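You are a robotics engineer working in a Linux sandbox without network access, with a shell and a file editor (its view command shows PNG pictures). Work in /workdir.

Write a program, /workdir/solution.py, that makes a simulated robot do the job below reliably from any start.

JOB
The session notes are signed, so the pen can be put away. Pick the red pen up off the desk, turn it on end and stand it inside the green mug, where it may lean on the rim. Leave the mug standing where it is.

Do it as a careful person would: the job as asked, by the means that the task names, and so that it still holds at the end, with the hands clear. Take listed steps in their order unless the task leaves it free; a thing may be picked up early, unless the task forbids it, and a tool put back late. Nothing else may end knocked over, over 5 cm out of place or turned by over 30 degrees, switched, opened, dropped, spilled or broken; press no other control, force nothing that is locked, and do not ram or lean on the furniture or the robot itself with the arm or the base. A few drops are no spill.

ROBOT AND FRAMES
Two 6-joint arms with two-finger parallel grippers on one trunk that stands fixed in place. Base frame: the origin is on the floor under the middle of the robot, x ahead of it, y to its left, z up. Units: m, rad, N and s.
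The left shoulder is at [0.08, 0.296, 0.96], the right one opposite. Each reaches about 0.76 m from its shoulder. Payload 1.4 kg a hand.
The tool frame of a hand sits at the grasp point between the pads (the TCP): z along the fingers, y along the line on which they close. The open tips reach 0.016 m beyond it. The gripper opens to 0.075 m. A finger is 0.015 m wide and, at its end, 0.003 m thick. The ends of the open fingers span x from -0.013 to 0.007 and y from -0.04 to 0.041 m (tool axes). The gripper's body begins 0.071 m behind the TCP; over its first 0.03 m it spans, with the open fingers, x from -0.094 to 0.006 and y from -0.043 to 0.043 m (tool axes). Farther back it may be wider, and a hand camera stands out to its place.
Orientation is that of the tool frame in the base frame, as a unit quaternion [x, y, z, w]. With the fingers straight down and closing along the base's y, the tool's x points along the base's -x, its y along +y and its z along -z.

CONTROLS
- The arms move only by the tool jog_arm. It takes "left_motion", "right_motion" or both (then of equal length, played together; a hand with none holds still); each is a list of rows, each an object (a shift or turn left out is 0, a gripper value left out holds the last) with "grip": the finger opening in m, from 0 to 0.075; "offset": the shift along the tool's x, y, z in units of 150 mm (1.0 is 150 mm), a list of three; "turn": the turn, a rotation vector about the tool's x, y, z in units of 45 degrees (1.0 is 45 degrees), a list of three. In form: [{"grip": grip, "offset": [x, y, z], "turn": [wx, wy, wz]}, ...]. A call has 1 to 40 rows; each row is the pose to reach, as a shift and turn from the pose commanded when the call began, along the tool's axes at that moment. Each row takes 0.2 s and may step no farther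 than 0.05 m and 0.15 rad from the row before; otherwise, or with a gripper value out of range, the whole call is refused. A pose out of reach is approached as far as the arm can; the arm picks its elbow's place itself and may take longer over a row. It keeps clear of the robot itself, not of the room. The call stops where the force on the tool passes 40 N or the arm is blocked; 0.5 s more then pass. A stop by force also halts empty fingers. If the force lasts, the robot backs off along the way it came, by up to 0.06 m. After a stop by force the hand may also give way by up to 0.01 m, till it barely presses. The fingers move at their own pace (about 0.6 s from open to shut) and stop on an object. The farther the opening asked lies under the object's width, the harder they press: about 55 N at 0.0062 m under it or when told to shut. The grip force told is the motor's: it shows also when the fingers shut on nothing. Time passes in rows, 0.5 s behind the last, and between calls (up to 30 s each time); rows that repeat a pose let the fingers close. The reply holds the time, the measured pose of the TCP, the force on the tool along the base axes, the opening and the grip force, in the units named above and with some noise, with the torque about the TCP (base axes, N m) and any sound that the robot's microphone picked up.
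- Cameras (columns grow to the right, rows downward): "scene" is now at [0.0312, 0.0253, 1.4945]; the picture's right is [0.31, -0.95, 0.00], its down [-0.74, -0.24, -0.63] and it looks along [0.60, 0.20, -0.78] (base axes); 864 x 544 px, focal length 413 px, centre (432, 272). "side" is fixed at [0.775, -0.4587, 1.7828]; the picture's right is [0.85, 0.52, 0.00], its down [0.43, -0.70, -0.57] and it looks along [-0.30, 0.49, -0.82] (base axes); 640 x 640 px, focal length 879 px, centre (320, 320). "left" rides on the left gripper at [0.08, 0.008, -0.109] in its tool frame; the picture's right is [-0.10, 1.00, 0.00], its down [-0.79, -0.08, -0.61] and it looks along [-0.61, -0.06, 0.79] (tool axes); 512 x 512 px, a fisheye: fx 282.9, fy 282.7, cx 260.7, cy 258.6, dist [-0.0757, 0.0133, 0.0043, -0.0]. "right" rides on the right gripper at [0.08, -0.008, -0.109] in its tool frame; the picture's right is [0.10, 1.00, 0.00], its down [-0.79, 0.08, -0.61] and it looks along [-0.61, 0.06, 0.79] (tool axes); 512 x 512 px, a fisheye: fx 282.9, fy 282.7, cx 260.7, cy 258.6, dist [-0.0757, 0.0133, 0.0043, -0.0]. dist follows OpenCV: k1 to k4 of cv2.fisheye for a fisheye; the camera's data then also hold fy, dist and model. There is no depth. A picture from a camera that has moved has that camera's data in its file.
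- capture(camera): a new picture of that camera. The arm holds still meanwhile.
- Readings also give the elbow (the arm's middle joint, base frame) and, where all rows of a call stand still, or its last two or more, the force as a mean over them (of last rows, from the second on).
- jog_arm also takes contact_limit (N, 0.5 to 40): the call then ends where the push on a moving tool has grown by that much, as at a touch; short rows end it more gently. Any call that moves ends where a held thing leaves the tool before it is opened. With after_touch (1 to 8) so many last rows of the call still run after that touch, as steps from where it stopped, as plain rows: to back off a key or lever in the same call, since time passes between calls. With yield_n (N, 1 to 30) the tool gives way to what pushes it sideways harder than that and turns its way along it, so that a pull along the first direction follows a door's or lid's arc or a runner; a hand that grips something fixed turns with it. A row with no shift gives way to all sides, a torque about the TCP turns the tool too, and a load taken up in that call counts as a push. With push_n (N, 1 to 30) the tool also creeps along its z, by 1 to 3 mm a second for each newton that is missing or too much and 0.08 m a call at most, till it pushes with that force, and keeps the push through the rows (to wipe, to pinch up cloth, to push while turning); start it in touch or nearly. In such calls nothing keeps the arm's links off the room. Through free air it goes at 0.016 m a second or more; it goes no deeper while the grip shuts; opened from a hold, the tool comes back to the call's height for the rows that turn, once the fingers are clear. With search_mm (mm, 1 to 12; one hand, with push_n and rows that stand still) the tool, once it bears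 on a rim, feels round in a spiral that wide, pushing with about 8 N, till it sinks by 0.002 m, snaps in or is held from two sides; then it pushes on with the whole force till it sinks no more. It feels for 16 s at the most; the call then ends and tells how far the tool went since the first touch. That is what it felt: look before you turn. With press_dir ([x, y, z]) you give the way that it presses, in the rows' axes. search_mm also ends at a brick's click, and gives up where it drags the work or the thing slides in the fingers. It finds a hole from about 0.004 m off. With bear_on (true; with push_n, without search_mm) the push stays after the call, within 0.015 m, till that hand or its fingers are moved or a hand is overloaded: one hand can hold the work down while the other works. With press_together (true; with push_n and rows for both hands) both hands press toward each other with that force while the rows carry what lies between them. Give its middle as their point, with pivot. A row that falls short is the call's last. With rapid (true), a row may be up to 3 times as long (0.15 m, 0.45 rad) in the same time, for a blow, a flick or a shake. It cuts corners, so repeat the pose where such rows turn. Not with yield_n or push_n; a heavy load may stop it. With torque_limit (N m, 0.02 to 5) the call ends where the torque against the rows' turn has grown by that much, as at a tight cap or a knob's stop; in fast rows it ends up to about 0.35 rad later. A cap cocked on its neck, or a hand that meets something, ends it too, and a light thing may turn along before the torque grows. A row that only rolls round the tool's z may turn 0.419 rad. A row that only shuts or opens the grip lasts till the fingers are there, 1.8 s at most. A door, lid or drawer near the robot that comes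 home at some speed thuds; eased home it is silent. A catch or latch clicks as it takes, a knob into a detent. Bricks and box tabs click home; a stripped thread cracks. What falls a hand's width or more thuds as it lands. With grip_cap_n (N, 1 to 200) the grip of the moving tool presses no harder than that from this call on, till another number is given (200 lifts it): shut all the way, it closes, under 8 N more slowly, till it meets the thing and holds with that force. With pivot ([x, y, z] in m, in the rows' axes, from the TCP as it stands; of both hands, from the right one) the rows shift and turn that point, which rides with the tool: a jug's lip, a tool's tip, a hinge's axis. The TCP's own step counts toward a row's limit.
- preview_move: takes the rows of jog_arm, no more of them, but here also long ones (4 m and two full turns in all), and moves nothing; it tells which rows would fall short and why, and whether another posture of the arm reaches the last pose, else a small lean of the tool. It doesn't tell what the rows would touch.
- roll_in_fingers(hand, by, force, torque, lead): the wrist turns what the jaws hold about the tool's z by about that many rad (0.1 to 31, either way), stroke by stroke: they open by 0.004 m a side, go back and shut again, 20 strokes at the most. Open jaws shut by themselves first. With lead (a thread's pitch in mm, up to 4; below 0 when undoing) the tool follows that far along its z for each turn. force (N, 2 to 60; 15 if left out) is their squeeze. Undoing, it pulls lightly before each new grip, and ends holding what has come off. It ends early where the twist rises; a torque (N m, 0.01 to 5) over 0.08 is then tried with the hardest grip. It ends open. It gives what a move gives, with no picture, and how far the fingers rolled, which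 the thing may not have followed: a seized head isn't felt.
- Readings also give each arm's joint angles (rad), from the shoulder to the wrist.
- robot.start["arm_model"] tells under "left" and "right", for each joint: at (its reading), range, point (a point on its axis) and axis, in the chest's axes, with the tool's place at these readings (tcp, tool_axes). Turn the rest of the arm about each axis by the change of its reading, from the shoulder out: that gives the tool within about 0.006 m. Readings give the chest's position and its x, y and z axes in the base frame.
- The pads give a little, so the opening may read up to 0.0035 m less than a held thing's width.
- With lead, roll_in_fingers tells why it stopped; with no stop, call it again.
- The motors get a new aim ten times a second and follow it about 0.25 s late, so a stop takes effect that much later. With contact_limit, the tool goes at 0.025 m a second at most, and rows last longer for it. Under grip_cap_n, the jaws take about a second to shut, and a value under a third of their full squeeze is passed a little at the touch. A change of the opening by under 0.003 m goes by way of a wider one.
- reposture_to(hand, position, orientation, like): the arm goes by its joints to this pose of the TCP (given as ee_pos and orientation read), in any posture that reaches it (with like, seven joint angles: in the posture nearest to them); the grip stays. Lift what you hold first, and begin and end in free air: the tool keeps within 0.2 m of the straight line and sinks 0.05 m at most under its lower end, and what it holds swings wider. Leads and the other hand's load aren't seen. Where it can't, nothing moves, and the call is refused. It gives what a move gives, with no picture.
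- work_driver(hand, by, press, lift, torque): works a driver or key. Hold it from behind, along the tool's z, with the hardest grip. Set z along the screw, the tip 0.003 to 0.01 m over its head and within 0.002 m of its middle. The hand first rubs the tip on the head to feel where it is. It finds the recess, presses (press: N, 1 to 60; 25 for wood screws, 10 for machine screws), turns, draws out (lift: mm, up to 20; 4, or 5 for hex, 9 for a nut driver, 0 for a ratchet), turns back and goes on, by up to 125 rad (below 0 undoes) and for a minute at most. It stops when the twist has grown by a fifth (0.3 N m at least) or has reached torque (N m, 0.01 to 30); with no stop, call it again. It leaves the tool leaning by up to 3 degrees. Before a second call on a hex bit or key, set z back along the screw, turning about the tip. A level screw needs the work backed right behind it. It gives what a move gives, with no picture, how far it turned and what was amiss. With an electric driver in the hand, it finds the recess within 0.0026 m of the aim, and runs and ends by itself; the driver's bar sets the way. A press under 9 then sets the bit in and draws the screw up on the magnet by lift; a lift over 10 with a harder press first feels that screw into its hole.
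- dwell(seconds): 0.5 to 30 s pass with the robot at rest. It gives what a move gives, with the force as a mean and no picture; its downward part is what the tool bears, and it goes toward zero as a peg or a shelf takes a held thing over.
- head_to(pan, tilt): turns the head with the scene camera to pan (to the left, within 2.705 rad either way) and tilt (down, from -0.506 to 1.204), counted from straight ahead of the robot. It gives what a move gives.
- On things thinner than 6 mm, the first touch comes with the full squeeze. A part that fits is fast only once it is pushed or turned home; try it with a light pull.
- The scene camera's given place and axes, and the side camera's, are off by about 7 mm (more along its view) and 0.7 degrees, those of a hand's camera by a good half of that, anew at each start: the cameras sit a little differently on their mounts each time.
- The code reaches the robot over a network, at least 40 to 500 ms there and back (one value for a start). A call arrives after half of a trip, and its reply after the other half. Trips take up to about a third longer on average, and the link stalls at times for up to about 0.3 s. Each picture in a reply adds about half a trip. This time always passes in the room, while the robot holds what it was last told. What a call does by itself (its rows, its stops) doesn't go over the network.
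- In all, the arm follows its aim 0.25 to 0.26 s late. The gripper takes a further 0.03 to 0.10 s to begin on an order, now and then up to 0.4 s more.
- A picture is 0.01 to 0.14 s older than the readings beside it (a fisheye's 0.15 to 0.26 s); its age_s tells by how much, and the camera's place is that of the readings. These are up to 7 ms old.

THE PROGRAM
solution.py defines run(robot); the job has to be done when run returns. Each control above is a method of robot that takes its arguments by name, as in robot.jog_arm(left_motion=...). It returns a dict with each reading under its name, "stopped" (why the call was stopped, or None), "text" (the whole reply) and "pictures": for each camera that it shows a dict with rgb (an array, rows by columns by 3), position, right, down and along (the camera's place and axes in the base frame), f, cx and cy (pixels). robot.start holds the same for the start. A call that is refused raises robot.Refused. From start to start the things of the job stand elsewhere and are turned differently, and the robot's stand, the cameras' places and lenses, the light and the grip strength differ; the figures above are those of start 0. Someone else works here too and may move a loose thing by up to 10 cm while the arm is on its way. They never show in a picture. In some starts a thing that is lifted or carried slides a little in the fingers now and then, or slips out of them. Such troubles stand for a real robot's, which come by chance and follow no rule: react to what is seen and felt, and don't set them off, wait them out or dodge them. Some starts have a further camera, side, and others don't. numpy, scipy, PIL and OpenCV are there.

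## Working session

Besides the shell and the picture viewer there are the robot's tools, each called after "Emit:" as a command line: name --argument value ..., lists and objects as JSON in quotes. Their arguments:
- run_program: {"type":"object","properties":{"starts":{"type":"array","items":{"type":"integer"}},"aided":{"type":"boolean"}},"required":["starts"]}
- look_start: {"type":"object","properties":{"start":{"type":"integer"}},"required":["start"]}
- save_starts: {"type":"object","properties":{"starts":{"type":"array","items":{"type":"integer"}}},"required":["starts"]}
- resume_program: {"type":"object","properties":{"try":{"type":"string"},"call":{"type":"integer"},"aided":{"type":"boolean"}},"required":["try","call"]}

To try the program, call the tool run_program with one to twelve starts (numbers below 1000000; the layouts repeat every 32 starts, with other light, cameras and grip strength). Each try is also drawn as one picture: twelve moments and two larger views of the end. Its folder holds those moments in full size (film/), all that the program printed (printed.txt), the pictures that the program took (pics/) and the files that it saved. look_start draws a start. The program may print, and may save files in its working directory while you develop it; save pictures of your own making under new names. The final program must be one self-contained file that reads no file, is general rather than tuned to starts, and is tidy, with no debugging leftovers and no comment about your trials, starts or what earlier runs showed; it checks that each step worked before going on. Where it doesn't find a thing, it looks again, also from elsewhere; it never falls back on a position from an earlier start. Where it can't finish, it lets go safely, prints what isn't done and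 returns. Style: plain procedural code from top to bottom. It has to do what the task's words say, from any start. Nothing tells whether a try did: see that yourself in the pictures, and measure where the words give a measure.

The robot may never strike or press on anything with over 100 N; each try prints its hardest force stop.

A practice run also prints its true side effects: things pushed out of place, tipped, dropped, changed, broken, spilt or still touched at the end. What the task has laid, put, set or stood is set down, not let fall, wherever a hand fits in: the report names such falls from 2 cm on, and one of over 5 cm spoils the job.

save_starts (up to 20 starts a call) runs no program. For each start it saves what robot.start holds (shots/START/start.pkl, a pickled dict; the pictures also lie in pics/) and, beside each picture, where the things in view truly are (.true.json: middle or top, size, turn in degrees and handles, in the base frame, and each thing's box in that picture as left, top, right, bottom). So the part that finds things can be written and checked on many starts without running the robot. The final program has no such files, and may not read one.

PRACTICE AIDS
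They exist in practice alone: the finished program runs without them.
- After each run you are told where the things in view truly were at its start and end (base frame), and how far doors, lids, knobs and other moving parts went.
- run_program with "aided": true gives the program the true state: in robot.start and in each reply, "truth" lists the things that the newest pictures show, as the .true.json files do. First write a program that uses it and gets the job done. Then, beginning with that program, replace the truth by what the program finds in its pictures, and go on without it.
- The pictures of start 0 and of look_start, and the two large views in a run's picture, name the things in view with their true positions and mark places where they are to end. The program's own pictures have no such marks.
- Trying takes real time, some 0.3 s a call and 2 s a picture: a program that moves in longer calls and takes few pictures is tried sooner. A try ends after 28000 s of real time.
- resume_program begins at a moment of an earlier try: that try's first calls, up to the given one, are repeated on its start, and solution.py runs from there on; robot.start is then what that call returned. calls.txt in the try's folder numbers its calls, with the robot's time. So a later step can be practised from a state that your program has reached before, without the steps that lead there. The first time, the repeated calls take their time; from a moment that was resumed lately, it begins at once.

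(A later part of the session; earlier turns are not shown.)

Emit:
run_program --starts '[150,151,152,153,154,155,156,157,158,159]' --aided false

```text
start 150: the program ran to its end; ended at 146 s after 106 calls; force stops 0; side effects: none; picture: runs/018_start150/film.png
truly, at the start (base frame, m): pen middle [0.452, -0.122, 0.765], turned 56.0 degrees; mug top [0.59, -0.008, 0.767], turned -35.0 degrees; sticky notes middle [0.4, 0.31, 0.765], turned -78.0 degrees; mug middle [0.605, -0.018, 0.807], turned -35.0 degrees; headphone plug middle [0.602, 0.31, 0.767], turned -90.0 degrees; space bar middle [0.734, -0.224, 0.767], slid to -0.0 (shut 0.0, open 0.001)
truly, at the end (base frame, m): pen middle [0.583, -0.005, 0.825], turned -8.0 degrees; mug top [0.59, -0.008, 0.767], turned -35.0 degrees; sticky notes middle [0.4, 0.31, 0.765], turned -78.0 degrees; headphone lead middle [0.485, 0.492, 0.765]; headphone plug middle [0.602, 0.31, 0.767], turned -90.0 degrees; wired headphones middle [0.717, 0.51, 0.794], turned -90.0 degrees
truly, parts that move: space bar slides from 0 (shut) to 1 (open) mm: -0 at the start, -0 to -0 on the way, -0 at the end; fn key slides from 0 (shut) to 1 (open) mm: -0 at the start, -0 to -0 on the way, -0 at the end; alt key slides from 0 (shut) to 1 (open) mm: -0 at the start, -0 to -0 on the way, -0 at the end; control key slides from 0 (shut) to 1 (open) mm: -0 at the start, -0 to -0 on the way, -0 at the end; shift key slides from 0 (shut) to 1 (open) mm: -0 at the start, -0 to -0 on the way, -0 at the end; caps key slides from 0 (shut) to 1 (open) mm: -0 at the start, -0 to -0 on the way, -0 at the end; tab key slides from 0 (shut) to 1 (open) mm: -0 at the start, -0 to -0 on the way, -0 at the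 end; second control key slides from 0 (shut) to 1 (open) mm: -0 at the start, -0 to -0 on the way, -0 at the end
The pen stands in the mug.

start 151: the program ran to its end; ended at 150 s after 107 calls; force stops 0; side effects: none; picture: runs/018_start151/film.png
truly, at the start (base frame, m): pen middle [0.531, 0.184, 0.765], turned 26.0 degrees; mug top [0.731, -0.044, 0.767], turned -170.0 degrees; sticky notes middle [0.5, 0.36, 0.765], turned -78.0 degrees
truly, at the end (base frame, m): pen middle [0.722, -0.048, 0.826], turned -18.0 degrees; mug top [0.731, -0.044, 0.767], turned -170.0 degrees; sticky notes middle [0.5, 0.36, 0.765], turned -78.0 degrees; headphone lead middle [0.585, 0.542, 0.765]
truly, parts that move: caps key slides from 0 (shut) to 1 (open) mm: -0 at the start, -0 to -0 on the way, -0 at the end; alt key slides from 0 (shut) to 1 (open) mm: -0 at the start, -0 to -0 on the way, -0 at the end; control key slides from 0 (shut) to 1 (open) mm: -0 at the start, -0 to -0 on the way, -0 at the end; shift key slides from 0 (shut) to 1 (open) mm: -0 at the start, -0 to -0 on the way, -0 at the end; tab key slides from 0 (shut) to 1 (open) mm: -0 at the start, -0 to -0 on the way, -0 at the end; backtick key slides from 0 (shut) to 1 (open) mm: -0 at the start, -0 to -0 on the way, -0 at the end; letter q key slides from 0 (shut) to 1 (open) mm: -0 at the start, -0 to -0 on the way, -0 at the end; one key slides from 0 (shut) to 1 (open) mm: -0 at the start, -0 to -0 on the way, -0 at the end
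The pen stands in the mug.

start 152: the program ran to its end; ended at 272 s after 219 calls; force stops 0; side effects: none; picture: runs/018_start152/film.png
truly, at the start (base frame, m): pen middle [0.623, -0.003, 0.765], turned 20.0 degrees; mug top [0.582, -0.102, 0.767], turned -26.0 degrees; mug middle [0.598, -0.11, 0.807], turned -26.0 degrees; sticky notes middle [0.45, 0.36, 0.765], turned -78.0 degrees
truly, at the end (base frame, m): pen middle [0.573, -0.097, 0.825], turned -58.0 degrees; mug top [0.582, -0.102, 0.767], turned -26.0 degrees; sticky notes middle [0.45, 0.36, 0.765], turned -78.0 degrees; headphone lead middle [0.535, 0.542, 0.765]; headphone plug middle [0.652, 0.36, 0.767], turned -90.0 degrees
truly, parts that move: control key slides from 0 (shut) to 1 (open) mm: -0 at the start, -0 to -0 on the way, -0 at the end; fn key slides from 0 (shut) to 1 (open) mm: -0 at the start, -0 to -0 on the way, -0 at the end; shift key slides from 0 (shut) to 1 (open) mm: -0 at the start, -0 to -0 on the way, -0 at the end; alt key slides from 0 (shut) to 1 (open) mm: -0 at the start, -0 to -0 on the way, -0 at the end; letter z key slides from 0 (shut) to 1 (open) mm: -0 at the start, -0 to -0 on the way, -0 at the end; caps key slides from 0 (shut) to 1 (open) mm: -0 at the start, -0 to -0 on the way, -0 at the end; letter x key slides from 0 (shut) to 1 (open) mm: -0 at the start, -0 to -0 on the way, -0 at the end; letter a key slides from 0 (shut) to 1 (open) mm: -0 at the start, -0 to -0 on the way, -0 at the end
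The pen stands in the mug.

start 153: the program ran to its end; ended at 153 s after 120 calls; force stops 0; side effects: none; picture: runs/018_start153/film.png
truly, at the start (base frame, m): pen middle [0.496, 0.026, 0.765], turned 4.0 degrees; mug top [0.44, -0.101, 0.767], turned -56.0 degrees; mug middle [0.45, -0.116, 0.807], turned -56.0 degrees; sticky notes middle [0.4, 0.31, 0.765], turned -78.0 degrees; headphone plug middle [0.602, 0.31, 0.767], turned -90.0 degrees; headphone lead middle [0.485, 0.492, 0.765]
truly, at the end (base frame, m): pen middle [0.432, -0.104, 0.825], turned 29.0 degrees; mug top [0.44, -0.101, 0.767], turned -56.0 degrees; sticky notes middle [0.4, 0.31, 0.765], turned -78.0 degrees; headphone lead middle [0.485, 0.492, 0.765]; headphone plug middle [0.602, 0.31, 0.767], turned -90.0 degrees; mug middle [0.45, -0.116, 0.807], turned -56.0 degrees; wired headphones middle [0.717, 0.51, 0.794], turned -90.0 degrees
truly, parts that move: control key slides from 0 (shut) to 1 (open) mm: -0 at the start, -0 to -0 on the way, -0 at the end; fn key slides from 0 (shut) to 1 (open) mm: -0 at the start, -0 to -0 on the way, -0 at the end; shift key slides from 0 (shut) to 1 (open) mm: -0 at the start, -0 to -0 on the way, -0 at the end; alt key slides from 0 (shut) to 1 (open) mm: -0 at the start, -0 to -0 on the way, -0 at the end; caps key slides from 0 (shut) to 1 (open) mm: -0 at the start, -0 to -0 on the way, -0 at the end; tab key slides from 0 (shut) to 1 (open) mm: -0 at the start, -0 to -0 on the way, -0 at the end; space bar slides from 0 (shut) to 1 (open) mm: -0 at the start, -0 to -0 on the way, -0 at the end; escape key slides from 0 (shut) to 1 (open) mm: -0 at the start, -0 to -0 on the way, -0 at the end
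The pen stands in the mug.

start 154: the program ran to its end; ended at 302 s after 196 calls; force stops 0; side effects: none; picture: runs/018_start154/film.png
truly, at the start (base frame, m): pen middle [0.514, 0.034, 0.765], turned 37.0 degrees; mug top [0.68, -0.188, 0.767], turned 175.0 degrees; sticky notes middle [0.45, 0.31, 0.765], turned -78.0 degrees; mug middle [0.662, -0.186, 0.807], turned 175.0 degrees; headphone plug middle [0.652, 0.31, 0.767], turned -90.0 degrees
truly, at the end (base frame, m): pen middle [0.672, -0.188, 0.826], turned 10.0 degrees; sticky notes middle [0.45, 0.31, 0.765], turned -78.0 degrees; headphone lead middle [0.535, 0.492, 0.765]; headphone plug middle [0.652, 0.31, 0.767], turned -90.0 degrees
truly, parts that move: control key slides from 0 (shut) to 1 (open) mm: -0 at the start, -0 to -0 on the way, -0 at the end; fn key slides from 0 (shut) to 1 (open) mm: -0 at the start, -0 to -0 on the way, -0 at the end; alt key slides from 0 (shut) to 1 (open) mm: -0 at the start, -0 to -0 on the way, -0 at the end; shift key slides from 0 (shut) to 1 (open) mm: -0 at the start, -0 to -0 on the way, -0 at the end; letter z key slides from 0 (shut) to 1 (open) mm: -0 at the start, -0 to -0 on the way, -0 at the end; letter x key slides from 0 (shut) to 1 (open) mm: -0 at the start, -0 to -0 on the way, -0 at the end; caps key slides from 0 (shut) to 1 (open) mm: -0 at the start, -0 to -0 on the way, -0 at the end; letter c key slides from 0 (shut) to 1 (open) mm: -0 at the start, -0 to -0 on the way, -0 at the end
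The pen stands in the mug.

start 155: the program ran to its end; ended at 90 s after 71 calls; force stops 0; side effects: none; picture: runs/018_start155/film.png
truly, at the start (base frame, m): pen middle [0.394, -0.048, 0.765], turned 97.0 degrees; mug middle [0.537, -0.087, 0.807], turned 68.0 degrees; sticky notes middle [0.4, 0.36, 0.765], turned -78.0 degrees; space bar middle [0.734, -0.174, 0.767], slid to -0.0 (shut 0.0, open 0.001); second alt key middle [0.736, -0.249, 0.767], slid to -0.0 (shut 0.0, open 0.001); menu key middle [0.736, -0.272, 0.767], slid to -0.0 (shut 0.0, open 0.001); alt key middle [0.733, -0.099, 0.767], slid to -0.0 (shut 0.0, open 0.001); second control key middle [0.736, -0.297, 0.767], slid to -0.0 (shut 0.0, open 0.001); fn key middle [0.733, -0.076, 0.767], slid to -0.0 (shut 0.0, open 0.001); full-stop key middle [0.753, -0.233, 0.767], slid to -0.0 (shut 0.0, open 0.001)
truly, at the end (base frame, m): pen middle [0.514, -0.099, 0.83], turned 161.0 degrees; mug top [0.53, -0.103, 0.767], turned 68.0 degrees; sticky notes middle [0.4, 0.36, 0.765], turned -78.0 degrees; headphone lead middle [0.485, 0.542, 0.765]; headphone plug middle [0.602, 0.36, 0.767], turned -90.0 degrees
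truly, parts that move: space bar slides from 0 (shut) to 1 (open) mm: -0 at the start, -0 to -0 on the way, -0 at the end; second alt key slides from 0 (shut) to 1 (open) mm: -0 at the start, -0 to -0 on the way, -0 at the end; menu key slides from 0 (shut) to 1 (open) mm: -0 at the start, -0 to -0 on the way, -0 at the end; alt key slides from 0 (shut) to 1 (open) mm: -0 at the start, -0 to -0 on the way, -0 at the end; second control key slides from 0 (shut) to 1 (open) mm: -0 at the start, -0 to -0 on the way, -0 at the end; fn key slides from 0 (shut) to 1 (open) mm: -0 at the start, -0 to -0 on the way, -0 at the end; full-stop key slides from 0 (shut) to 1 (open) mm: -0 at the start, -0 to -0 on the way, -0 at the end; control key slides from 0 (shut) to 1 (open) mm: -0 at the start, -0 to -0 on the way, -0 at the end
The pen stands in the mug.

start 156: the program ran to its end; ended at 97 s after 63 calls; force stops 0; side effects: none; picture: runs/018_start156/film.png
truly, at the start (base frame, m): pen middle [0.524, 0.155, 0.765], turned 30.0 degrees; mug top [0.615, -0.191, 0.767], turned -11.0 degrees; sticky notes middle [0.4, 0.36, 0.765], turned -78.0 degrees; headphone lead middle [0.485, 0.542, 0.765]; mug middle [0.633, -0.195, 0.807], turned -11.0 degrees; headphone plug middle [0.602, 0.36, 0.767], turned -90.0 degrees
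truly, at the end (base frame, m): pen middle [0.611, -0.183, 0.826], turned -32.0 degrees; mug top [0.615, -0.191, 0.767], turned -11.0 degrees; sticky notes middle [0.4, 0.36, 0.765], turned -78.0 degrees; headphone lead middle [0.485, 0.542, 0.765]; headphone plug middle [0.602, 0.36, 0.767], turned -90.0 degrees
truly, parts that move: control key slides from 0 (shut) to 1 (open) mm: -0 at the start, -0 to -0 on the way, -0 at the end; fn key slides from 0 (shut) to 1 (open) mm: -0 at the start, -0 to -0 on the way, -0 at the end; shift key slides from 0 (shut) to 1 (open) mm: -0 at the start, -0 to -0 on the way, -0 at the end; caps key slides from 0 (shut) to 1 (open) mm: -0 at the start, -0 to -0 on the way, -0 at the end; alt key slides from 0 (shut) to 1 (open) mm: -0 at the start, -0 to -0 on the way, -0 at the end; letter z key slides from 0 (shut) to 1 (open) mm: -0 at the start, -0 to -0 on the way, -0 at the end; tab key slides from 0 (shut) to 1 (open) mm: -0 at the start, -0 to -0 on the way, -0 at the end; letter a key slides from 0 (shut) to 1 (open) mm: -0 at the start, -0 to -0 on the way, -0 at the end
The pen stands in the mug.

start 157: the program ran to its end; ended at 326 s after 268 calls; force stops 0; side effects: none; picture: runs/018_start157/film.png
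truly, at the start (base frame, m): pen middle [0.546, 0.012, 0.765], turned -160.0 degrees; sticky notes middle [0.45, 0.36, 0.765], turned -78.0 degrees; mug middle [0.616, -0.187, 0.807], turned -174.0 degrees
truly, at the end (base frame, m): pen middle [0.627, -0.179, 0.825], turned 136.0 degrees; mug top [0.634, -0.185, 0.767], turned -174.0 degrees; sticky notes middle [0.45, 0.36, 0.765], turned -78.0 degrees; headphone lead middle [0.535, 0.542, 0.765]; headphone plug middle [0.652, 0.36, 0.767], turned -90.0 degrees
truly, parts that move: control key slides from 0 (shut) to 1 (open) mm: -0 at the start, -0 to -0 on the way, -0 at the end; fn key slides from 0 (shut) to 1 (open) mm: -0 at the start, -0 to -0 on the way, -0 at the end; shift key slides from 0 (shut) to 1 (open) mm: -0 at the start, -0 to -0 on the way, -0 at the end; caps key slides from 0 (shut) to 1 (open) mm: -0 at the start, -0 to -0 on the way, -0 at the end; space bar slides from 0 (shut) to 1 (open) mm: -0 at the start, -0 to -0 on the way, -0 at the end; tab key slides from 0 (shut) to 1 (open) mm: -0 at the start, -0 to -0 on the way, -0 at the end; escape key slides from 0 (shut) to 1 (open) mm: -0 at the start, -0 to -0 on the way, -0 at the end; second alt key slides from 0 (shut) to 1 (open) mm: -0 at the start, -0 to -0 on the way, -0 at the end
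The pen stands in the mug.

start 158: the program ran to its end; ended at 150 s after 109 calls; force stops 0; side effects: none; picture: runs/018_start158/film.png
truly, at the start (base frame, m): pen middle [0.524, 0.057, 0.765], turned -47.0 degrees; mug top [0.673, 0.036, 0.767], turned 102.0 degrees; sticky notes middle [0.45, 0.36, 0.765], turned -78.0 degrees; mug middle [0.669, 0.053, 0.807], turned 102.0 degrees; headphone plug middle [0.651, 0.36, 0.767], turned -90.0 degrees
truly, at the end (base frame, m): pen middle [0.676, 0.057, 0.833], turned -106.0 degrees; mug top [0.673, 0.036, 0.767], turned 102.0 degrees; sticky notes middle [0.45, 0.36, 0.765], turned -78.0 degrees; headphone lead middle [0.535, 0.542, 0.765]; headphone plug middle [0.651, 0.36, 0.767], turned -90.0 degrees
truly, parts that move: control key slides from 0 (shut) to 1 (open) mm: -0 at the start, -0 to -0 on the way, -0 at the end; fn key slides from 0 (shut) to 1 (open) mm: -0 at the start, -0 to -0 on the way, -0 at the end; shift key slides from 0 (shut) to 1 (open) mm: -0 at the start, -0 to -0 on the way, -0 at the end; alt key slides from 0 (shut) to 1 (open) mm: -0 at the start, -0 to -0 on the way, -0 at the end; letter z key slides from 0 (shut) to 1 (open) mm: -0 at the start, -0 to -0 on the way, -0 at the end; caps key slides from 0 (shut) to 1 (open) mm: -0 at the start, -0 to -0 on the way, -0 at the end; letter x key slides from 0 (shut) to 1 (open) mm: -0 at the start, -0 to -0 on the way, -0 at the end; letter a key slides from 0 (shut) to 1 (open) mm: -0 at the start, -0 to -0 on the way, -0 at the end
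The pen stands in the mug.

start 159: the program ran to its end; ended at 356 s after 256 calls; force stops 0; side effects: none; picture: runs/018_start159/film.png
truly, at the start (base frame, m): pen middle [0.607, 0.026, 0.765], turned -26.0 degrees; mug top [0.611, -0.113, 0.767], turned -179.0 degrees; sticky notes middle [0.45, 0.36, 0.765], turned -78.0 degrees; headphone lead middle [0.535, 0.542, 0.765]; mug middle [0.593, -0.113, 0.807], turned -179.0 degrees; headphone plug middle [0.652, 0.36, 0.767], turned -90.0 degrees
truly, at the end (base frame, m): pen middle [0.695, -0.175, 0.764], turned -50.0 degrees; mug top [0.611, -0.112, 0.767], turned -178.0 degrees; sticky notes middle [0.45, 0.36, 0.765], turned -78.0 degrees; headphone lead middle [0.535, 0.542, 0.765]; headphone plug middle [0.652, 0.36, 0.767], turned -90.0 degrees
truly, parts that move: control key slides from 0 (shut) to 1 (open) mm: -0 at the start, -0 to -0 on the way, -0 at the end; shift key slides from 0 (shut) to 1 (open) mm: -0 at the start, -0 to -0 on the way, -0 at the end; caps key slides from 0 (shut) to 1 (open) mm: -0 at the start, -0 to -0 on the way, -0 at the end; tab key slides from 0 (shut) to 1 (open) mm: -0 at the start, -0 to -0 on the way, -0 at the end; space bar slides from 0 (shut) to 1 (open) mm: -0 at the start, -0 to -0 on the way, -0 at the end; bass c key turns from 0 (shut) to 3 (open) degrees: -0 at the start, -0 to -0 on the way, -0 at the end; modulation wheel turns from -35 (shut) to 35 (open) degrees: -35 at the start, -35 to -35 on the way, -35 at the end; bass d key turns from 0 (shut) to 3 (open) degrees: -0 at the start, -0 to -0 on the way, -0 at the end
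Not done: the pen still lies on the desk; it could not be got into the mug.
```

```bash
cd /workdir && ls runs | tail -40 && ls runs/018_start159 && cat runs/018_start159/printed.txt && cat runs/018_start159/calls.txt | head -300 | cut -c1-160
```

```text
014_start36
014_start37
014_start38
014_start39
015_start36
015_start40
015_start41
015_start42
016_start128
016_start129
016_start130
016_start131
016_start132
016_start133
016_start134
016_start135
016_start136
016_start137
016_start138
016_start139
017_start140
017_start141
017_start142
017_start143
017_start144
017_start145
017_start146
017_start147
017_start148
017_start149
018_start150
018_start151
018_start152
018_start153
018_start154
018_start155
018_start156
018_start157
018_start158
018_start159
calls.txt
film
film.png
pics
printed.txt
solution.py
Not done: the pen still lies on the desk; it could not be got into the mug.
1 1.3 s head_to
2 4.4 s jog_arm
3 4.7 s capture
4 10.3 s jog_arm
5 14.5 s jog_arm
6 14.7 s capture
7 16.6 s jog_arm
8 17.7 s jog_arm
9 17.9 s capture
10 19.6 s jog_arm
11 20.8 s jog_arm
12 21.9 s jog_arm
13 22.1 s capture
14 23.4 s jog_arm
15 24.6 s jog_arm
16 25.7 s jog_arm
17 26.9 s jog_arm
18 28.0 s jog_arm
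19 29.1 s jog_arm
20 30.2 s jog_arm
21 31.4 s jog_arm
22 32.5 s jog_arm
23 33.6 s jog_arm
24 34.7 s jog_arm
25 35.9 s jog_arm
26 36.1 s capture
27 38.3 s jog_arm
28 39.5 s jog_arm
29 40.6 s jog_arm
30 41.7 s jog_arm
31 43.0 s jog_arm
32 44.6 s jog_arm
33 45.9 s jog_arm
34 48.8 s jog_arm
35 50.0 s jog_arm
36 51.3 s jog_arm
37 52.5 s jog_arm
38 53.6 s jog_arm
39 54.7 s jog_arm
40 55.8 s jog_arm
41 57.0 s jog_arm
42 58.1 s jog_arm
43 59.8 s jog_arm
44 60.9 s jog_arm
45 62.0 s jog_arm
46 63.2 s jog_arm
47 64.3 s jog_arm
48 66.7 s jog_arm
49 68.0 s jog_arm
50 71.9 s jog_arm
51 72.2 s capture
52 73.5 s jog_arm
53 77.4 s jog_arm
54 77.6 s capture
55 78.9 s jog_arm
56 80.5 s jog_arm
57 80.7 s capture
58 82.3 s jog_arm
59 83.4 s jog_arm
60 83.6 s capture
61 85.3 s jog_arm
62 85.5 s capture
63 86.8 s jog_arm
64 87.9 s jog_arm
65 89.0 s jog_arm
66 90.2 s jog_arm
67 91.3 s jog_arm
68 92.4 s jog_arm
69 93.5 s jog_arm
70 94.7 s jog_arm
71 94.9 s capture
72 97.0 s jog_arm
73 98.2 s jog_arm
74 99.3 s jog_arm
75 100.4 s jog_arm
76 101.8 s jog_arm
77 103.3 s jog_arm
78 104.7 s jog_arm
79 104.9 s capture
80 110.7 s jog_arm
81 111.0 s capture
82 113.4 s jog_arm
83 114.5 s jog_arm
84 114.7 s capture
85 116.5 s jog_arm
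86 117.6 s jog_arm
87 117.8 s capture
88 119.5 s jog_arm
89 120.8 s jog_arm
90 122.0 s jog_arm
91 123.1 s jog_arm
92 123.3 s capture
93 125.7 s jog_arm
94 127.4 s jog_arm
95 129.5 s jog_arm
96 130.7 s jog_arm
97 130.8 s capture
98 133.6 s jog_arm
99 134.9 s jog_arm
100 135.2 s capture
101 137.0 s jog_arm
102 138.1 s jog_arm
103 138.3 s capture
104 140.1 s jog_arm
105 140.3 s capture
106 142.1 s jog_arm
107 143.2 s jog_arm
108 144.4 s jog_arm
109 145.5 s jog_arm
110 147.6 s jog_arm
111 150.8 s jog_arm
112 151.9 s jog_arm
113 152.1 s capture
114 155.0 s jog_arm
115 156.1 s jog_arm
116 156.3 s capture
117 158.1 s jog_arm
118 159.5 s jog_arm
119 160.6 s jog_arm
120 161.7 s jog_arm
121 162.8 s jog_arm
122 163.0 s capture
123 164.7 s jog_arm
124 166.0 s jog_arm
125 166.3 s capture
126 167.9 s jog_arm
127 169.1 s jog_arm
128 170.2 s jog_arm
129 172.3 s jog_arm
130 178.1 s jog_arm
131 179.6 s jog_arm
132 180.9 s jog_arm
133 182.1 s jog_arm
134 183.2 s jog_arm
135 184.3 s jog_arm
136 185.4 s jog_arm
137 186.6 s jog_arm
138 187.7 s jog_arm
139 188.8 s jog_arm
140 189.9 s jog_arm
141 191.1 s jog_arm
142 192.2 s jog_arm
143 193.3 s jog_arm
144 194.4 s jog_arm
145 195.7 s jog_arm
146 196.8 s jog_arm
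147 198.8 s jog_arm
148 201.1 s jog_arm
149 202.4 s jog_arm
150 206.3 s jog_arm
151 206.5 s capture
152 207.8 s jog_arm
153 212.1 s jog_arm
154 213.4 s jog_arm
155 213.7 s capture
156 215.4 s jog_arm
157 216.7 s jog_arm
158 216.9 s capture
159 218.7 s jog_arm
160 219.8 s jog_arm
161 221.0 s jog_arm
162 222.1 s jog_arm
163 223.2 s jog_arm
164 223.4 s capture
165 224.8 s jog_arm
166 225.9 s jog_arm
167 227.1 s jog_arm
168 228.2 s jog_arm
169 229.3 s jog_arm
170 230.4 s jog_arm
171 231.6 s jog_arm
172 232.7 s jog_arm
173 233.8 s jog_arm
174 234.9 s jog_arm
175 236.0 s jog_arm
176 237.2 s jog_arm
177 238.3 s jog_arm
178 238.5 s capture
179 240.0 s jog_arm
180 241.2 s jog_arm
181 242.3 s jog_arm
182 243.5 s jog_arm
183 244.8 s jog_arm
184 246.3 s jog_arm
185 247.7 s jog_arm
186 247.9 s capture
187 253.6 s jog_arm
188 254.8 s jog_arm
189 255.0 s capture
190 257.5 s jog_arm
191 258.6 s jog_arm
192 258.8 s capture
193 260.6 s jog_arm
194 261.7 s jog_arm
195 262.9 s jog_arm
196 264.0 s jog_arm
197 265.5 s jog_arm
198 266.9 s jog_arm
199 268.0 s jog_arm
200 269.8 s jog_arm
201 271.1 s jog_arm
202 271.3 s capture
203 274.1 s jog_arm
204 275.2 s jog_arm
205 275.4 s capture
206 277.2 s jog_arm
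207 278.3 s jog_arm
208 279.5 s jog_arm
209 280.6 s jog_arm
210 281.7 s jog_arm
211 281.9 s capture
212 283.9 s jog_arm
213 285.0 s jog_arm
214 286.2 s jog_arm
215 286.4 s capture
216 288.2 s jog_arm
217 289.3 s jog_arm
218 290.5 s jog_arm
219 291.6 s jog_arm
220 292.7 s jog_arm
221 293.8 s jog_arm
222 295.0 s jog_arm
223 296.1 s jog_arm
224 297.2 s jog_arm
225 298.4 s jog_arm
226 299.5 s jog_arm
227 300.6 s jog_arm
228 301.7 s jog_arm
229 302.9 s jog_arm
230 304.8 s jog_arm
231 306.4 s jog_arm
232 311.7 s jog_arm
233 311.9 s capture
234 312.4 s capture
235 316.8 s jog_arm
236 317.9 s jog_arm
237 319.0 s jog_arm
238 319.2 s capture
239 323.5 s jog_arm
240 327.8 s jog_arm
241 328.0 s capture
242 332.3 s jog_arm
243 335.2 s capture
244 335.6 s capture
245 338.6 s capture
246 339.1 s capture
247 342.0 s capture
248 342.4 s capture
249 345.4 s capture
250 345.8 s capture
251 348.8 s capture
252 349.2 s capture
253 352.3 s capture
254 352.8 s capture
255 355.8 s capture
256 356.2 s capture
```

```bash
cd /workdir && cat src/a_head.py src/e_job.py
```

```text
"""Pick the red pen up off the desk and stand it in the green mug.

The pen is taken by one end, running out on the side of the hand's camera, so that tilting the hand hangs it upright
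with both the pen and the mug in that camera's view. Where neither arm can do that from the way the pen lies, the
pen is first laid down turned. A round that goes wrong ends with the hands clear and a fresh look at the desk.
"""
import itertools

import cv2
import numpy as np
from scipy.optimize import least_squares, minimize
from scipy.spatial.transform import Rotation, Slerp
from scipy.special import expit

UP = np.array([0.0, 0.0, 1.0])
HANDS = ("left", "right")

# The desk: its height, the part that is searched and the part on which the pen may be laid down.
DESK = 0.76
WORK_AREA = ((0.28, 0.84), (-0.50, 0.50))
CLEAR_AREA = ((0.50, 0.70), (-0.30, 0.25))

# The mug. Till it has been seen, paths are planned as if it stood out of reach.
MUG_RADIUS, MUG_BORE, HANDLE_REACH = 0.039, 0.035, 0.077
MUG_HEIGHT, MUG_DEPTH, MUG_DOUBT = 0.095, 0.088, 0.018
UNSEEN_MUG = dict(place=np.array([2.0, 0.0, DESK]), handles=[])

# The pen. Its red barrel and the band on it are placed from its middle toward its point; it is pinched HOLD off
# its middle.
PEN_HALF, PEN_RADIUS = 0.071, 0.005
BARREL, BAND = (-0.062, 0.021), -0.010
BARREL_LENGTH, BARREL_MIDDLE = BARREL[1] - BARREL[0], (BARREL[0] + BARREL[1]) / 2
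HOLD = 0.043

# The arms and hands.
ARM_BASE = {"left": np.array([0.06, 0.3, 0.96]), "right": np.array([0.06, -0.3, 0.96])}
SHOULDER_OUT, UPPER_ARM, WRIST_LINK = 0.02, 0.264, 0.074
FOREARM, FOREARM_KINK = np.hypot(0.245, 0.06), np.arctan2(0.06, 0.245)
WRIST_TO_TCP = np.array([0.044, 0.0, 0.1663])
PARK = {"left": np.array([0.28, 0.45, 0.98]), "right": np.array([0.28, -0.45, 0.98])}
FINGERS_DOWN = np.diag([-1.0, 1.0, -1.0])
PINCH = np.array([0.0, 0.0, 0.011])
OPENING, SQUEEZE = 0.034, 30.0
LOOK_HEIGHTS = (0.115, 0.09, 0.07)
LIFT, HOVER, STAND_BACK = 0.04, 0.025, 0.08
ROUNDS = 10


# ---------------------------------------------------------------- geometry

def unit(v):
    return v / np.linalg.norm(v, axis=-1, keepdims=True)


def heading(angle):
    angle = np.asarray(angle, float)
    return np.stack([np.cos(angle), np.sin(angle), np.zeros_like(angle)], -1)


def turn_between(a, b):
    """The rotation vector that takes the orientation a to b, in a's axes."""
    return Rotation.from_matrix(a.T @ b).as_rotvec()


def hand_frame(pen_way, hand_side, slant):
    """The tool's axes when the pen runs out at the angle slant from its z: away from the hand's camera, or toward
    it if slant is below 0. hand_side is the normal of the pen on which the hand lies."""
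    z = np.cos(slant) * pen_way - abs(np.sin(slant)) * hand_side
    x = -np.sin(slant) * pen_way - np.sign(slant) * np.cos(slant) * hand_side
    return np.stack([x, np.cross(z, x), z], -1)


def pen_points(pen):
    """Points along a lying pen, or along each of many."""
    return pen["place"][..., None, :] + np.linspace(-PEN_HALF, PEN_HALF, 7)[:, None] * pen["way"][..., None, :]


def barrel_middle(pen):
    return pen["place"] + BARREL_MIDDLE * pen["way"]


def along_pen(slant, distances):
    """Points of the tool frame that lie so far from the pinch along a pen held at the angle slant."""
    return PINCH + np.multiply.outer(distances, [-np.sin(slant), 0.0, np.cos(slant)])


def joints_for(hand, place, axes):
    """Joint angles (swing, shoulder, elbow, pitch, sideways, roll) for tool poses, and the reach left over."""
    wrist = place - axes @ WRIST_TO_TCP - ARM_BASE[hand]
    swing = np.arctan2(wrist[..., 1], wrist[..., 0])
    out, across = heading(swing), heading(swing + np.pi / 2)
    x, z = axes[..., 0], axes[..., 2]
    sideways = np.arcsin(np.clip((z * across).sum(-1), -1, 1))
    dip = np.arctan2(-z[..., 2], (z * out).sum(-1))
    x_unrolled = -np.sin(dip)[..., None] * out - np.cos(dip)[..., None] * UP
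    roll = np.arctan2((x * np.cross(z, x_unrolled)).sum(-1), (x * x_unrolled).sum(-1))
    a = np.hypot(wrist[..., 0], wrist[..., 1]) - SHOULDER_OUT - WRIST_LINK * np.cos(dip)
    b = wrist[..., 2] + WRIST_LINK * np.sin(dip)
    span = np.hypot(a, b)
    bend = np.arccos(np.clip((span ** 2 - UPPER_ARM ** 2 - FOREARM ** 2) / (2 * UPPER_ARM * FOREARM), -1, 1))
    shoulder = np.arctan2(a, b) - np.arctan2(FOREARM * np.sin(bend), UPPER_ARM + FOREARM * np.cos(bend))
    elbow = bend + FOREARM_KINK
    pitch = dip - shoulder - elbow + np.pi / 2
    return np.stack([swing, shoulder, elbow, pitch, sideways, roll], -1), UPPER_ARM + FOREARM - span


def poses_for(hand, joints):
    """The tool's places and axes for rows of joint angles."""
    swing, shoulder, elbow, pitch, sideways, roll = (joints[:, k, None] for k in range(6))
    out, across = heading(swing[:, 0]), heading(swing[:, 0] + np.pi / 2)
    fore = shoulder + elbow - FOREARM_KINK
    dip = shoulder + elbow + pitch - np.pi / 2
    ahead = np.cos(dip) * out - np.sin(dip) * UP
    wrist = (ARM_BASE[hand] + (SHOULDER_OUT + UPPER_ARM * np.sin(shoulder) + FOREARM * np.sin(fore)) * out
             + (UPPER_ARM * np.cos(shoulder) + FOREARM * np.cos(fore)) * UP + WRIST_LINK * ahead)
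    z = np.cos(sideways) * ahead + np.sin(sideways) * across
    x_unrolled = -np.sin(dip) * out - np.cos(dip) * UP
    x = np.cos(roll) * x_unrolled + np.sin(roll) * np.cross(z, x_unrolled)
    axes = np.stack([x, np.cross(z, x), z], -1)
    return wrist + axes @ WRIST_TO_TCP, axes


def leeway(hand, place, axes):
    """How far tool poses lie from the arm's limits, in rad; below 0 they are out of reach."""
    q, reach_left = joints_for(hand, place, axes)
    return np.minimum.reduce([reach_left / 0.12, 2.7 - q[..., 2], 1.536 - abs(q[..., 3]), 1.35 - abs(q[..., 4]),
                              2.059 - abs(q[..., 5])])


def hand_outline():
    """Points on the outside of the half open hand, its camera and its wrist, in the tool frame."""
    points = []
    for z, flare, back, front in ((0.016, 0.003, -0.013, 0.007), (-0.004, 0.012, -0.021, 0.008),
                                  (-0.024, 0.021, -0.033, 0.009), (-0.044, 0.027, -0.045, 0.01),
                                  (-0.064, 0.027, -0.06, 0.012)):
        points += itertools.product((back, (back + front) / 2, front), (-OPENING / 2 - flare, OPENING / 2 + flare), [z])
    points += itertools.product(np.linspace(-0.094, 0.006, 4), (-0.044, 0, 0.044), (-0.071, -0.101))
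    points += itertools.product((-0.08, -0.01), (-0.035, 0.035), (-0.14, -0.2))
    points += itertools.product((0.062, 0.1), (-0.022, 0.022), (-0.092, -0.13))
    return np.array(points)


HAND = hand_outline()


def to_base(place, axes, points):
    """Tool frame points in the base frame, for one pose or many."""
    return place[..., None, :] + points @ np.swapaxes(axes, -1, -2)


def gap_to_mug(points, mug):
    """The least distance of each set of points from the mug, with its handle wherever that may be."""
    offset = points[..., :2] - mug["place"][:2]
    above = points[..., 2] - mug["place"][2] - MUG_HEIGHT
    gap = np.hypot(np.maximum(np.linalg.norm(offset, axis=-1) - MUG_RADIUS, 0), np.maximum(above, 0))
    for way in heading(mug["handles"]):
        aside = np.linalg.norm(offset - (HANDLE_REACH - 0.02) * way[:2], axis=-1) - 0.02
        gap = np.minimum(gap, np.hypot(np.maximum(aside, 0), np.maximum(above + 0.008, 0)))
    return gap.min(-1)


# ---------------------------------------------------------------- the job

def look(job, camera):
    """A new picture with its colour layers; that of a hand's camera also holds the tool's place."""
    picture = with_colours(job["robot"].capture(camera=camera)["pictures"][camera])
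    return dict(picture, tool=tool_pose(job, camera)[0]) if camera in HANDS else picture


def views_of_desk(job):
    """Pictures of the desk: from the head, from the side camera if there is one, then from a hand on either side."""
    for camera in ("scene", "side"):
        if camera in job["robot"].start["pictures"]:
            yield look(job, camera)
    for (x, y), (hand, side) in itertools.product(((0.55, 0.12), (0.48, 0.32)), zip(HANDS, (1, -1))):
        axes = Rotation.from_euler("zy", [-90 * side, -33], degrees=True).as_matrix() @ FINGERS_DOWN
        travel(job, hand, (np.array([x, side * y, DESK + 0.24]), axes))
        picture = look(job, hand)
        park(job, hand)
        yield picture


def survey(job):
    """Clear the hands away and find the mug and the pen. Returns where the pen is, or None if one was not found.
    A pen that was stood in the mug counts as lying on the desk only in a picture that also shows the mug empty."""
    for hand in HANDS:
        park(job, hand)
    mug = pen = whereabouts = None
    for picture in views_of_desk(job):
        mug_here, pen_here = find_mug(picture), find_pen(picture)
        if job["picked"] and mug_here and pen_shows_in_mouth(picture, mug_here):
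            if job["stood"]:
                return "in the mug"
            if "tool" not in picture:
                whereabouts = "in the mug"
        elif job["stood"] and not mug_here:
            continue
        mug = mug or mug_here
        if pen_here and not (mug and seen_through_mouth(picture, pen_here, mug_here or mug)):
            pen = pen or pen_here
        if mug and pen:
            job.update(mug=mug, pen=pen, stood=False)
            return "on the desk"
    return whereabouts


def add_sighting(job, picture, seen, felt=None):
    """The pen in the frame of a hand's readings, from the newest of that hand's sightings. It keeps its way round,
    and also its place lengthwise unless the whole barrel shows."""
    pen = job["pen"]
    job["sightings"].append((picture, seen["ends"] if seen["way"] @ pen["way"] > 0 else seen["ends"][::-1]))
    job["misread"] = fit_misread(job["sightings"], felt)
    ends = barrel_ends(job["sightings"][-1], job["misread"]) + job["misread"][0] * UP
    way, middle = unit(ends[1] - ends[0]), ends.mean(0)
    if np.linalg.norm(ends[1] - ends[0]) < 0.88 * BARREL_LENGTH:
        middle += (barrel_middle(pen) - middle) @ way * way
    return dict(pen, place=middle - BARREL_MIDDLE * way, way=way)


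def correct_places(job, pen):
    """Take over a better reading of the pen's place. The mug keeps its place beside the pen."""
    off = barrel_middle(pen) - barrel_middle(job["pen"])
    job.update(pen=pen, mug=dict(job["mug"], place=job["mug"]["place"] + off))


def check_layout(job, hand):
    """Look at the pen and the mug from above. Returns whether they are still where they were taken to be."""
    picture = look(job, hand)
    seen = find_pen(picture, shortest=0.05)
    if not seen:
        return False
    job["sightings"] = []
    pen = add_sighting(job, picture, seen)
    if np.linalg.norm(pen["place"] - job["pen"]["place"]) > job["tolerance"] or pen["way"] @ job["pen"]["way"] < 0.96:
        return False
    evidence = np.sign(seen["way"] @ pen["way"]) * seen["sure"] + min(pen["sure"], 1.5)
    if evidence < 0:
        pen = dict(pen, place=pen["place"] + 2 * BARREL_MIDDLE * pen["way"], way=-pen["way"])
    correct_places(job, dict(pen, sure=abs(evidence)))
    mug = find_mug(corrected(picture, job["misread"]))
    return (not mug or np.linalg.norm(mug["place"] - pen["place"]) > 0.2
            or np.linalg.norm(mug["place"] - job["mug"]["place"]) < job["tolerance"])


def hover_over_pen(job):
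    """Bring a hand over the pen and correct the plan by that hand's camera. Returns the grasp, or None."""
    grasp = plan_grasp(job["pen"], job["mug"], job["hands"])
    job["hands"] = HANDS
    for _ in range(3):
        if not grasp:
            break
        hand, way, free = grasp["hand"], job["pen"]["way"], grasp_leeway(job["pen"], job["mug"], grasp)
        set_grip(job, hand, OPENING)
        if not (travel(job, hand, hover_pose(job["pen"], grasp)) and check_layout(job, hand)):
            job["tolerance"] += 0.01
            return None
        if way @ job["pen"]["way"] > 0 and grasp_leeway(job["pen"], job["mug"], grasp) > min(free, 0.1) - 0.04:
            return grasp
        grasp = plan_grasp(job["pen"], job["mug"], [hand])
        job["hands"] = HANDS if grasp else [other for other in HANDS if other != hand]
    return None


def follow_pen(job, hand, felt=None):
    """Correct the pen's place by a close picture. Returns whether it is taken to lie still where it did; once it
    has been seen from close by, the fingers may hide it."""
    picture, pen = look(job, hand), job["pen"]
    seen = find_pen(corrected(picture, job["misread"]), shortest=0.04)
    if not seen:
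        return len(job["sightings"]) > 1
    off = (barrel_middle(seen) - barrel_middle(pen)) * [1, 1, 0]
    across, along = abs(off @ np.cross(UP, pen["way"])), abs(off @ pen["way"])
    if abs(seen["way"] @ pen["way"]) < 0.98 or across > 0.02 or along > 0.03:
        return False
    correct_places(job, add_sighting(job, picture, seen, felt))
    return True


def straddle_pen(job, grasp):
    """Set the open finger ends on the desk, one on each side of the pen. Returns whether the pen lies between them."""
    hand = grasp["hand"]
    for height, move in ((0.06, travel), (0.028, approach)):
        place, axes = grasp_pose(job["pen"], grasp)
        if not (move(job, hand, (place + height * UP, axes)) and follow_pen(job, hand)):
            return False
    for allowed in (0.005, 0.007, 0.01):
        place, axes = grasp_pose(job["pen"], grasp)
        if not approach(job, hand, (place + 0.022 * UP, axes), within=0.0025):
            break
        touch_down(job, hand, place, keep=0.002)
        touched = tool_pose(job, hand)[0]
        on_desk = place[2] - job["misread"][0] + 0.0015 + 0.6 * OPENING * abs(np.sin(grasp["cant"]))
        if not follow_pen(job, hand, felt=touched[2] - on_desk):
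            break
        if abs((grasp_pose(job["pen"], grasp)[0] - touched)[:2] @ axes[:2, 1]) < allowed:
            return True
        rise(job, hand, 0.022)
    return False


def pick_up(job, grasp):
    """Pinch the pen with the finger ends on the desk and lift it. Returns whether it is held."""
    hand = grasp["hand"]
    if not straddle_pen(job, grasp):
        return False
    set_grip(job, hand, 0.018)
    touch_down(job, hand, tool_pose(job, hand)[0], keep=0.002 + 0.006 * abs(np.sin(grasp["cant"])))
    set_grip(job, hand, 0.0)
    if not holds_pen(job, hand):
        return False
    job["picked"] = True
    return rise(job, hand, LIFT) and holds_pen(job, hand)


def pen_outline(grasp):
    return along_pen(grasp["slant"], grasp["hold"] + np.linspace(-PEN_HALF - 0.01, PEN_HALF + 0.01, 9))


def lay_down(job, grasp):
    """Lay the held pen where the grasp says or else back, or as near to that as is clear of the mug, and let go."""
    hand, pen = grasp["hand"], job["pen"]
    if "move" in grasp:
        grasp, pen = dict(grasp, skew=0.0), dict(place=pen["place"] + grasp["move"], way=grasp["new_way"])
    shifts = np.array([far * heading(a) for far in (0.0, 0.04, 0.08, 0.12) for a in np.radians(np.arange(-90, 91, 45))])
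    spots = dict(place=pen["place"] + shifts, way=np.tile(pen["way"], (len(shifts), 1)))
    room = np.minimum(grasp_leeway(spots, job["mug"], grasp), 3 * (gap_to_mug(pen_points(spots), job["mug"]) - 0.01))
    best = (np.minimum(room, 0.03) - 0.05 * np.linalg.norm(shifts, axis=1)).argmax()
    place, axes = grasp_pose(dict(pen, place=spots["place"][best]), grasp)
    travel(job, hand, (place + LIFT * UP, axes), pen_outline(grasp))
    if holds_pen(job, hand):
        approach(job, hand, (place + 0.022 * UP, axes))
        touch_down(job, hand, place, keep=0.0)
    set_grip(job, hand, OPENING)


def free_length(job, grasp, picture):
    """How far the held pen runs out from the pinch, or None if it is not seen to be held well enough."""
    barrel = barrel_in_hand(picture, tool_pose(job, grasp["hand"]), grasp["slant"])
    if not barrel:
        return None
    length = barrel[1] + PEN_HALF - max(grasp["end"] * np.array(BARREL))
    return length if abs(length - PEN_HALF - HOLD) < 0.022 else None


def face_mug(job, grasp, length):
    """Carry the pen, upright, to just short of the mug and measure the mug from there. Returns the hand's axes and
    the pen's free length, or None."""
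    hand, slant = grasp["hand"], grasp["slant"]
    for _ in range(4):
        axes, free, _ = best_insertion(hand, job["mug"], slant, length)
        goal = viewing_place(job["mug"], axes, slant, length), axes
        if free < -0.05 or not travel(job, hand, goal, pen_outline(grasp)):
            break
        picture = look(job, hand)
        length = free_length(job, grasp, picture)
        close_up = find_mug(picture, loose=True)
        mug = close_up or find_mug(look(job, "scene"))
        if not (length and mug):
            break
        if np.linalg.norm((mug["place"] - job["mug"]["place"])[:2]) > 0.035:
            job["mug"] = mug
        elif close_up:
            job["mug"] = dict(job["mug"], place=mug["place"])
            return axes, length
    return None


def enter_mug(job, grasp, axes, length):
    """Lower the pen into the mug in stages, checking each by the hand's camera. Returns whether it is inside."""
    hand, slant = grasp["hand"], grasp["slant"]
    for depth in (-HOVER, 0.02, 0.045):
        if not approach(job, hand, (insertion_place(job["mug"], axes, slant, length, depth), axes)):
            return False
        picture = look(job, hand)
        foot, shows, areas = fit_mug(picture, job["mug"]["place"], loose=depth > 0)
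        astray = np.linalg.norm((foot - job["mug"]["place"])[:2]) > 0.027
        if depth < 0:
            if areas[1] > 0.001 and (shows[1] < 0.35 or astray):
                return False
        elif shows[0] < 0.7 or astray:
            return False
        else:
            job["mug"] = dict(job["mug"], place=foot)
    return pen_enters_mug(picture, tool_pose(job, hand), slant, length, job["mug"])


def stand_in_mug(job, grasp):
    """Stand the held pen on the mug's floor, let go and draw the hand away. Returns whether that was done."""
    hand, slant = grasp["hand"], grasp["slant"]
    length = free_length(job, grasp, look(job, hand))
    for _ in range(3):
        faced = length and face_mug(job, grasp, length)
        if not faced:
            return False
        axes, length = faced
        inside = enter_mug(job, grasp, axes, length)
        floor = insertion_place(job["mug"], axes, slant, length, MUG_DEPTH)
        if inside and approach(job, hand, (floor + 0.02 * UP, axes)):
            touch_down(job, hand, floor, keep=0.001)
            set_grip(job, hand, OPENING)
            rise(job, hand, 0.07)
            # From here on paths have to clear the pen that stands out of the mug.
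            job.update(stood=True, mug=dict(job["mug"], place=job["mug"]["place"] + 0.05 * UP))
            return True
        over = insertion_place(job["mug"], axes, slant, length, -HOVER)
        rise(job, hand, max(over[2] - tool_pose(job, hand)[0][2], 0.0))
        if not holds_pen(job, hand):
            break
    return False


def handle_pen(job):
    """One round with the pen on the desk: into the mug with it, or else lay it down so that the next round can."""
    grasp = hover_over_pen(job)
    if not grasp:
        return
    hand = grasp["hand"]
    if pick_up(job, grasp) and "move" not in grasp and stand_in_mug(job, grasp):
        return
    if holds_pen(job, hand):
        lay_down(job, grasp)
    else:
        set_grip(job, hand, OPENING)


def run(robot):
    job = dict(robot=robot, mug=UNSEEN_MUG, picked=False, stood=False, hands=HANDS, tolerance=0.045)
    job["now"] = robot.head_to(pan=0.0, tilt=0.95)
    job["aim"] = {hand: tool_pose(job, hand) for hand in HANDS}
    whereabouts = survey(job) or survey(job)
    for _ in range(ROUNDS):
        if whereabouts != "on the desk":
            break
        handle_pen(job)
        whereabouts = survey(job) or survey(job)
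    if whereabouts == "in the mug":
        print("The pen stands in the mug.")
    elif whereabouts == "on the desk":
        print("Not done: the pen still lies on the desk; it could not be got into the mug.")
    else:
        print("Not done: the pen or the mug could not be found, so the pen is not known to stand in the mug.")
```

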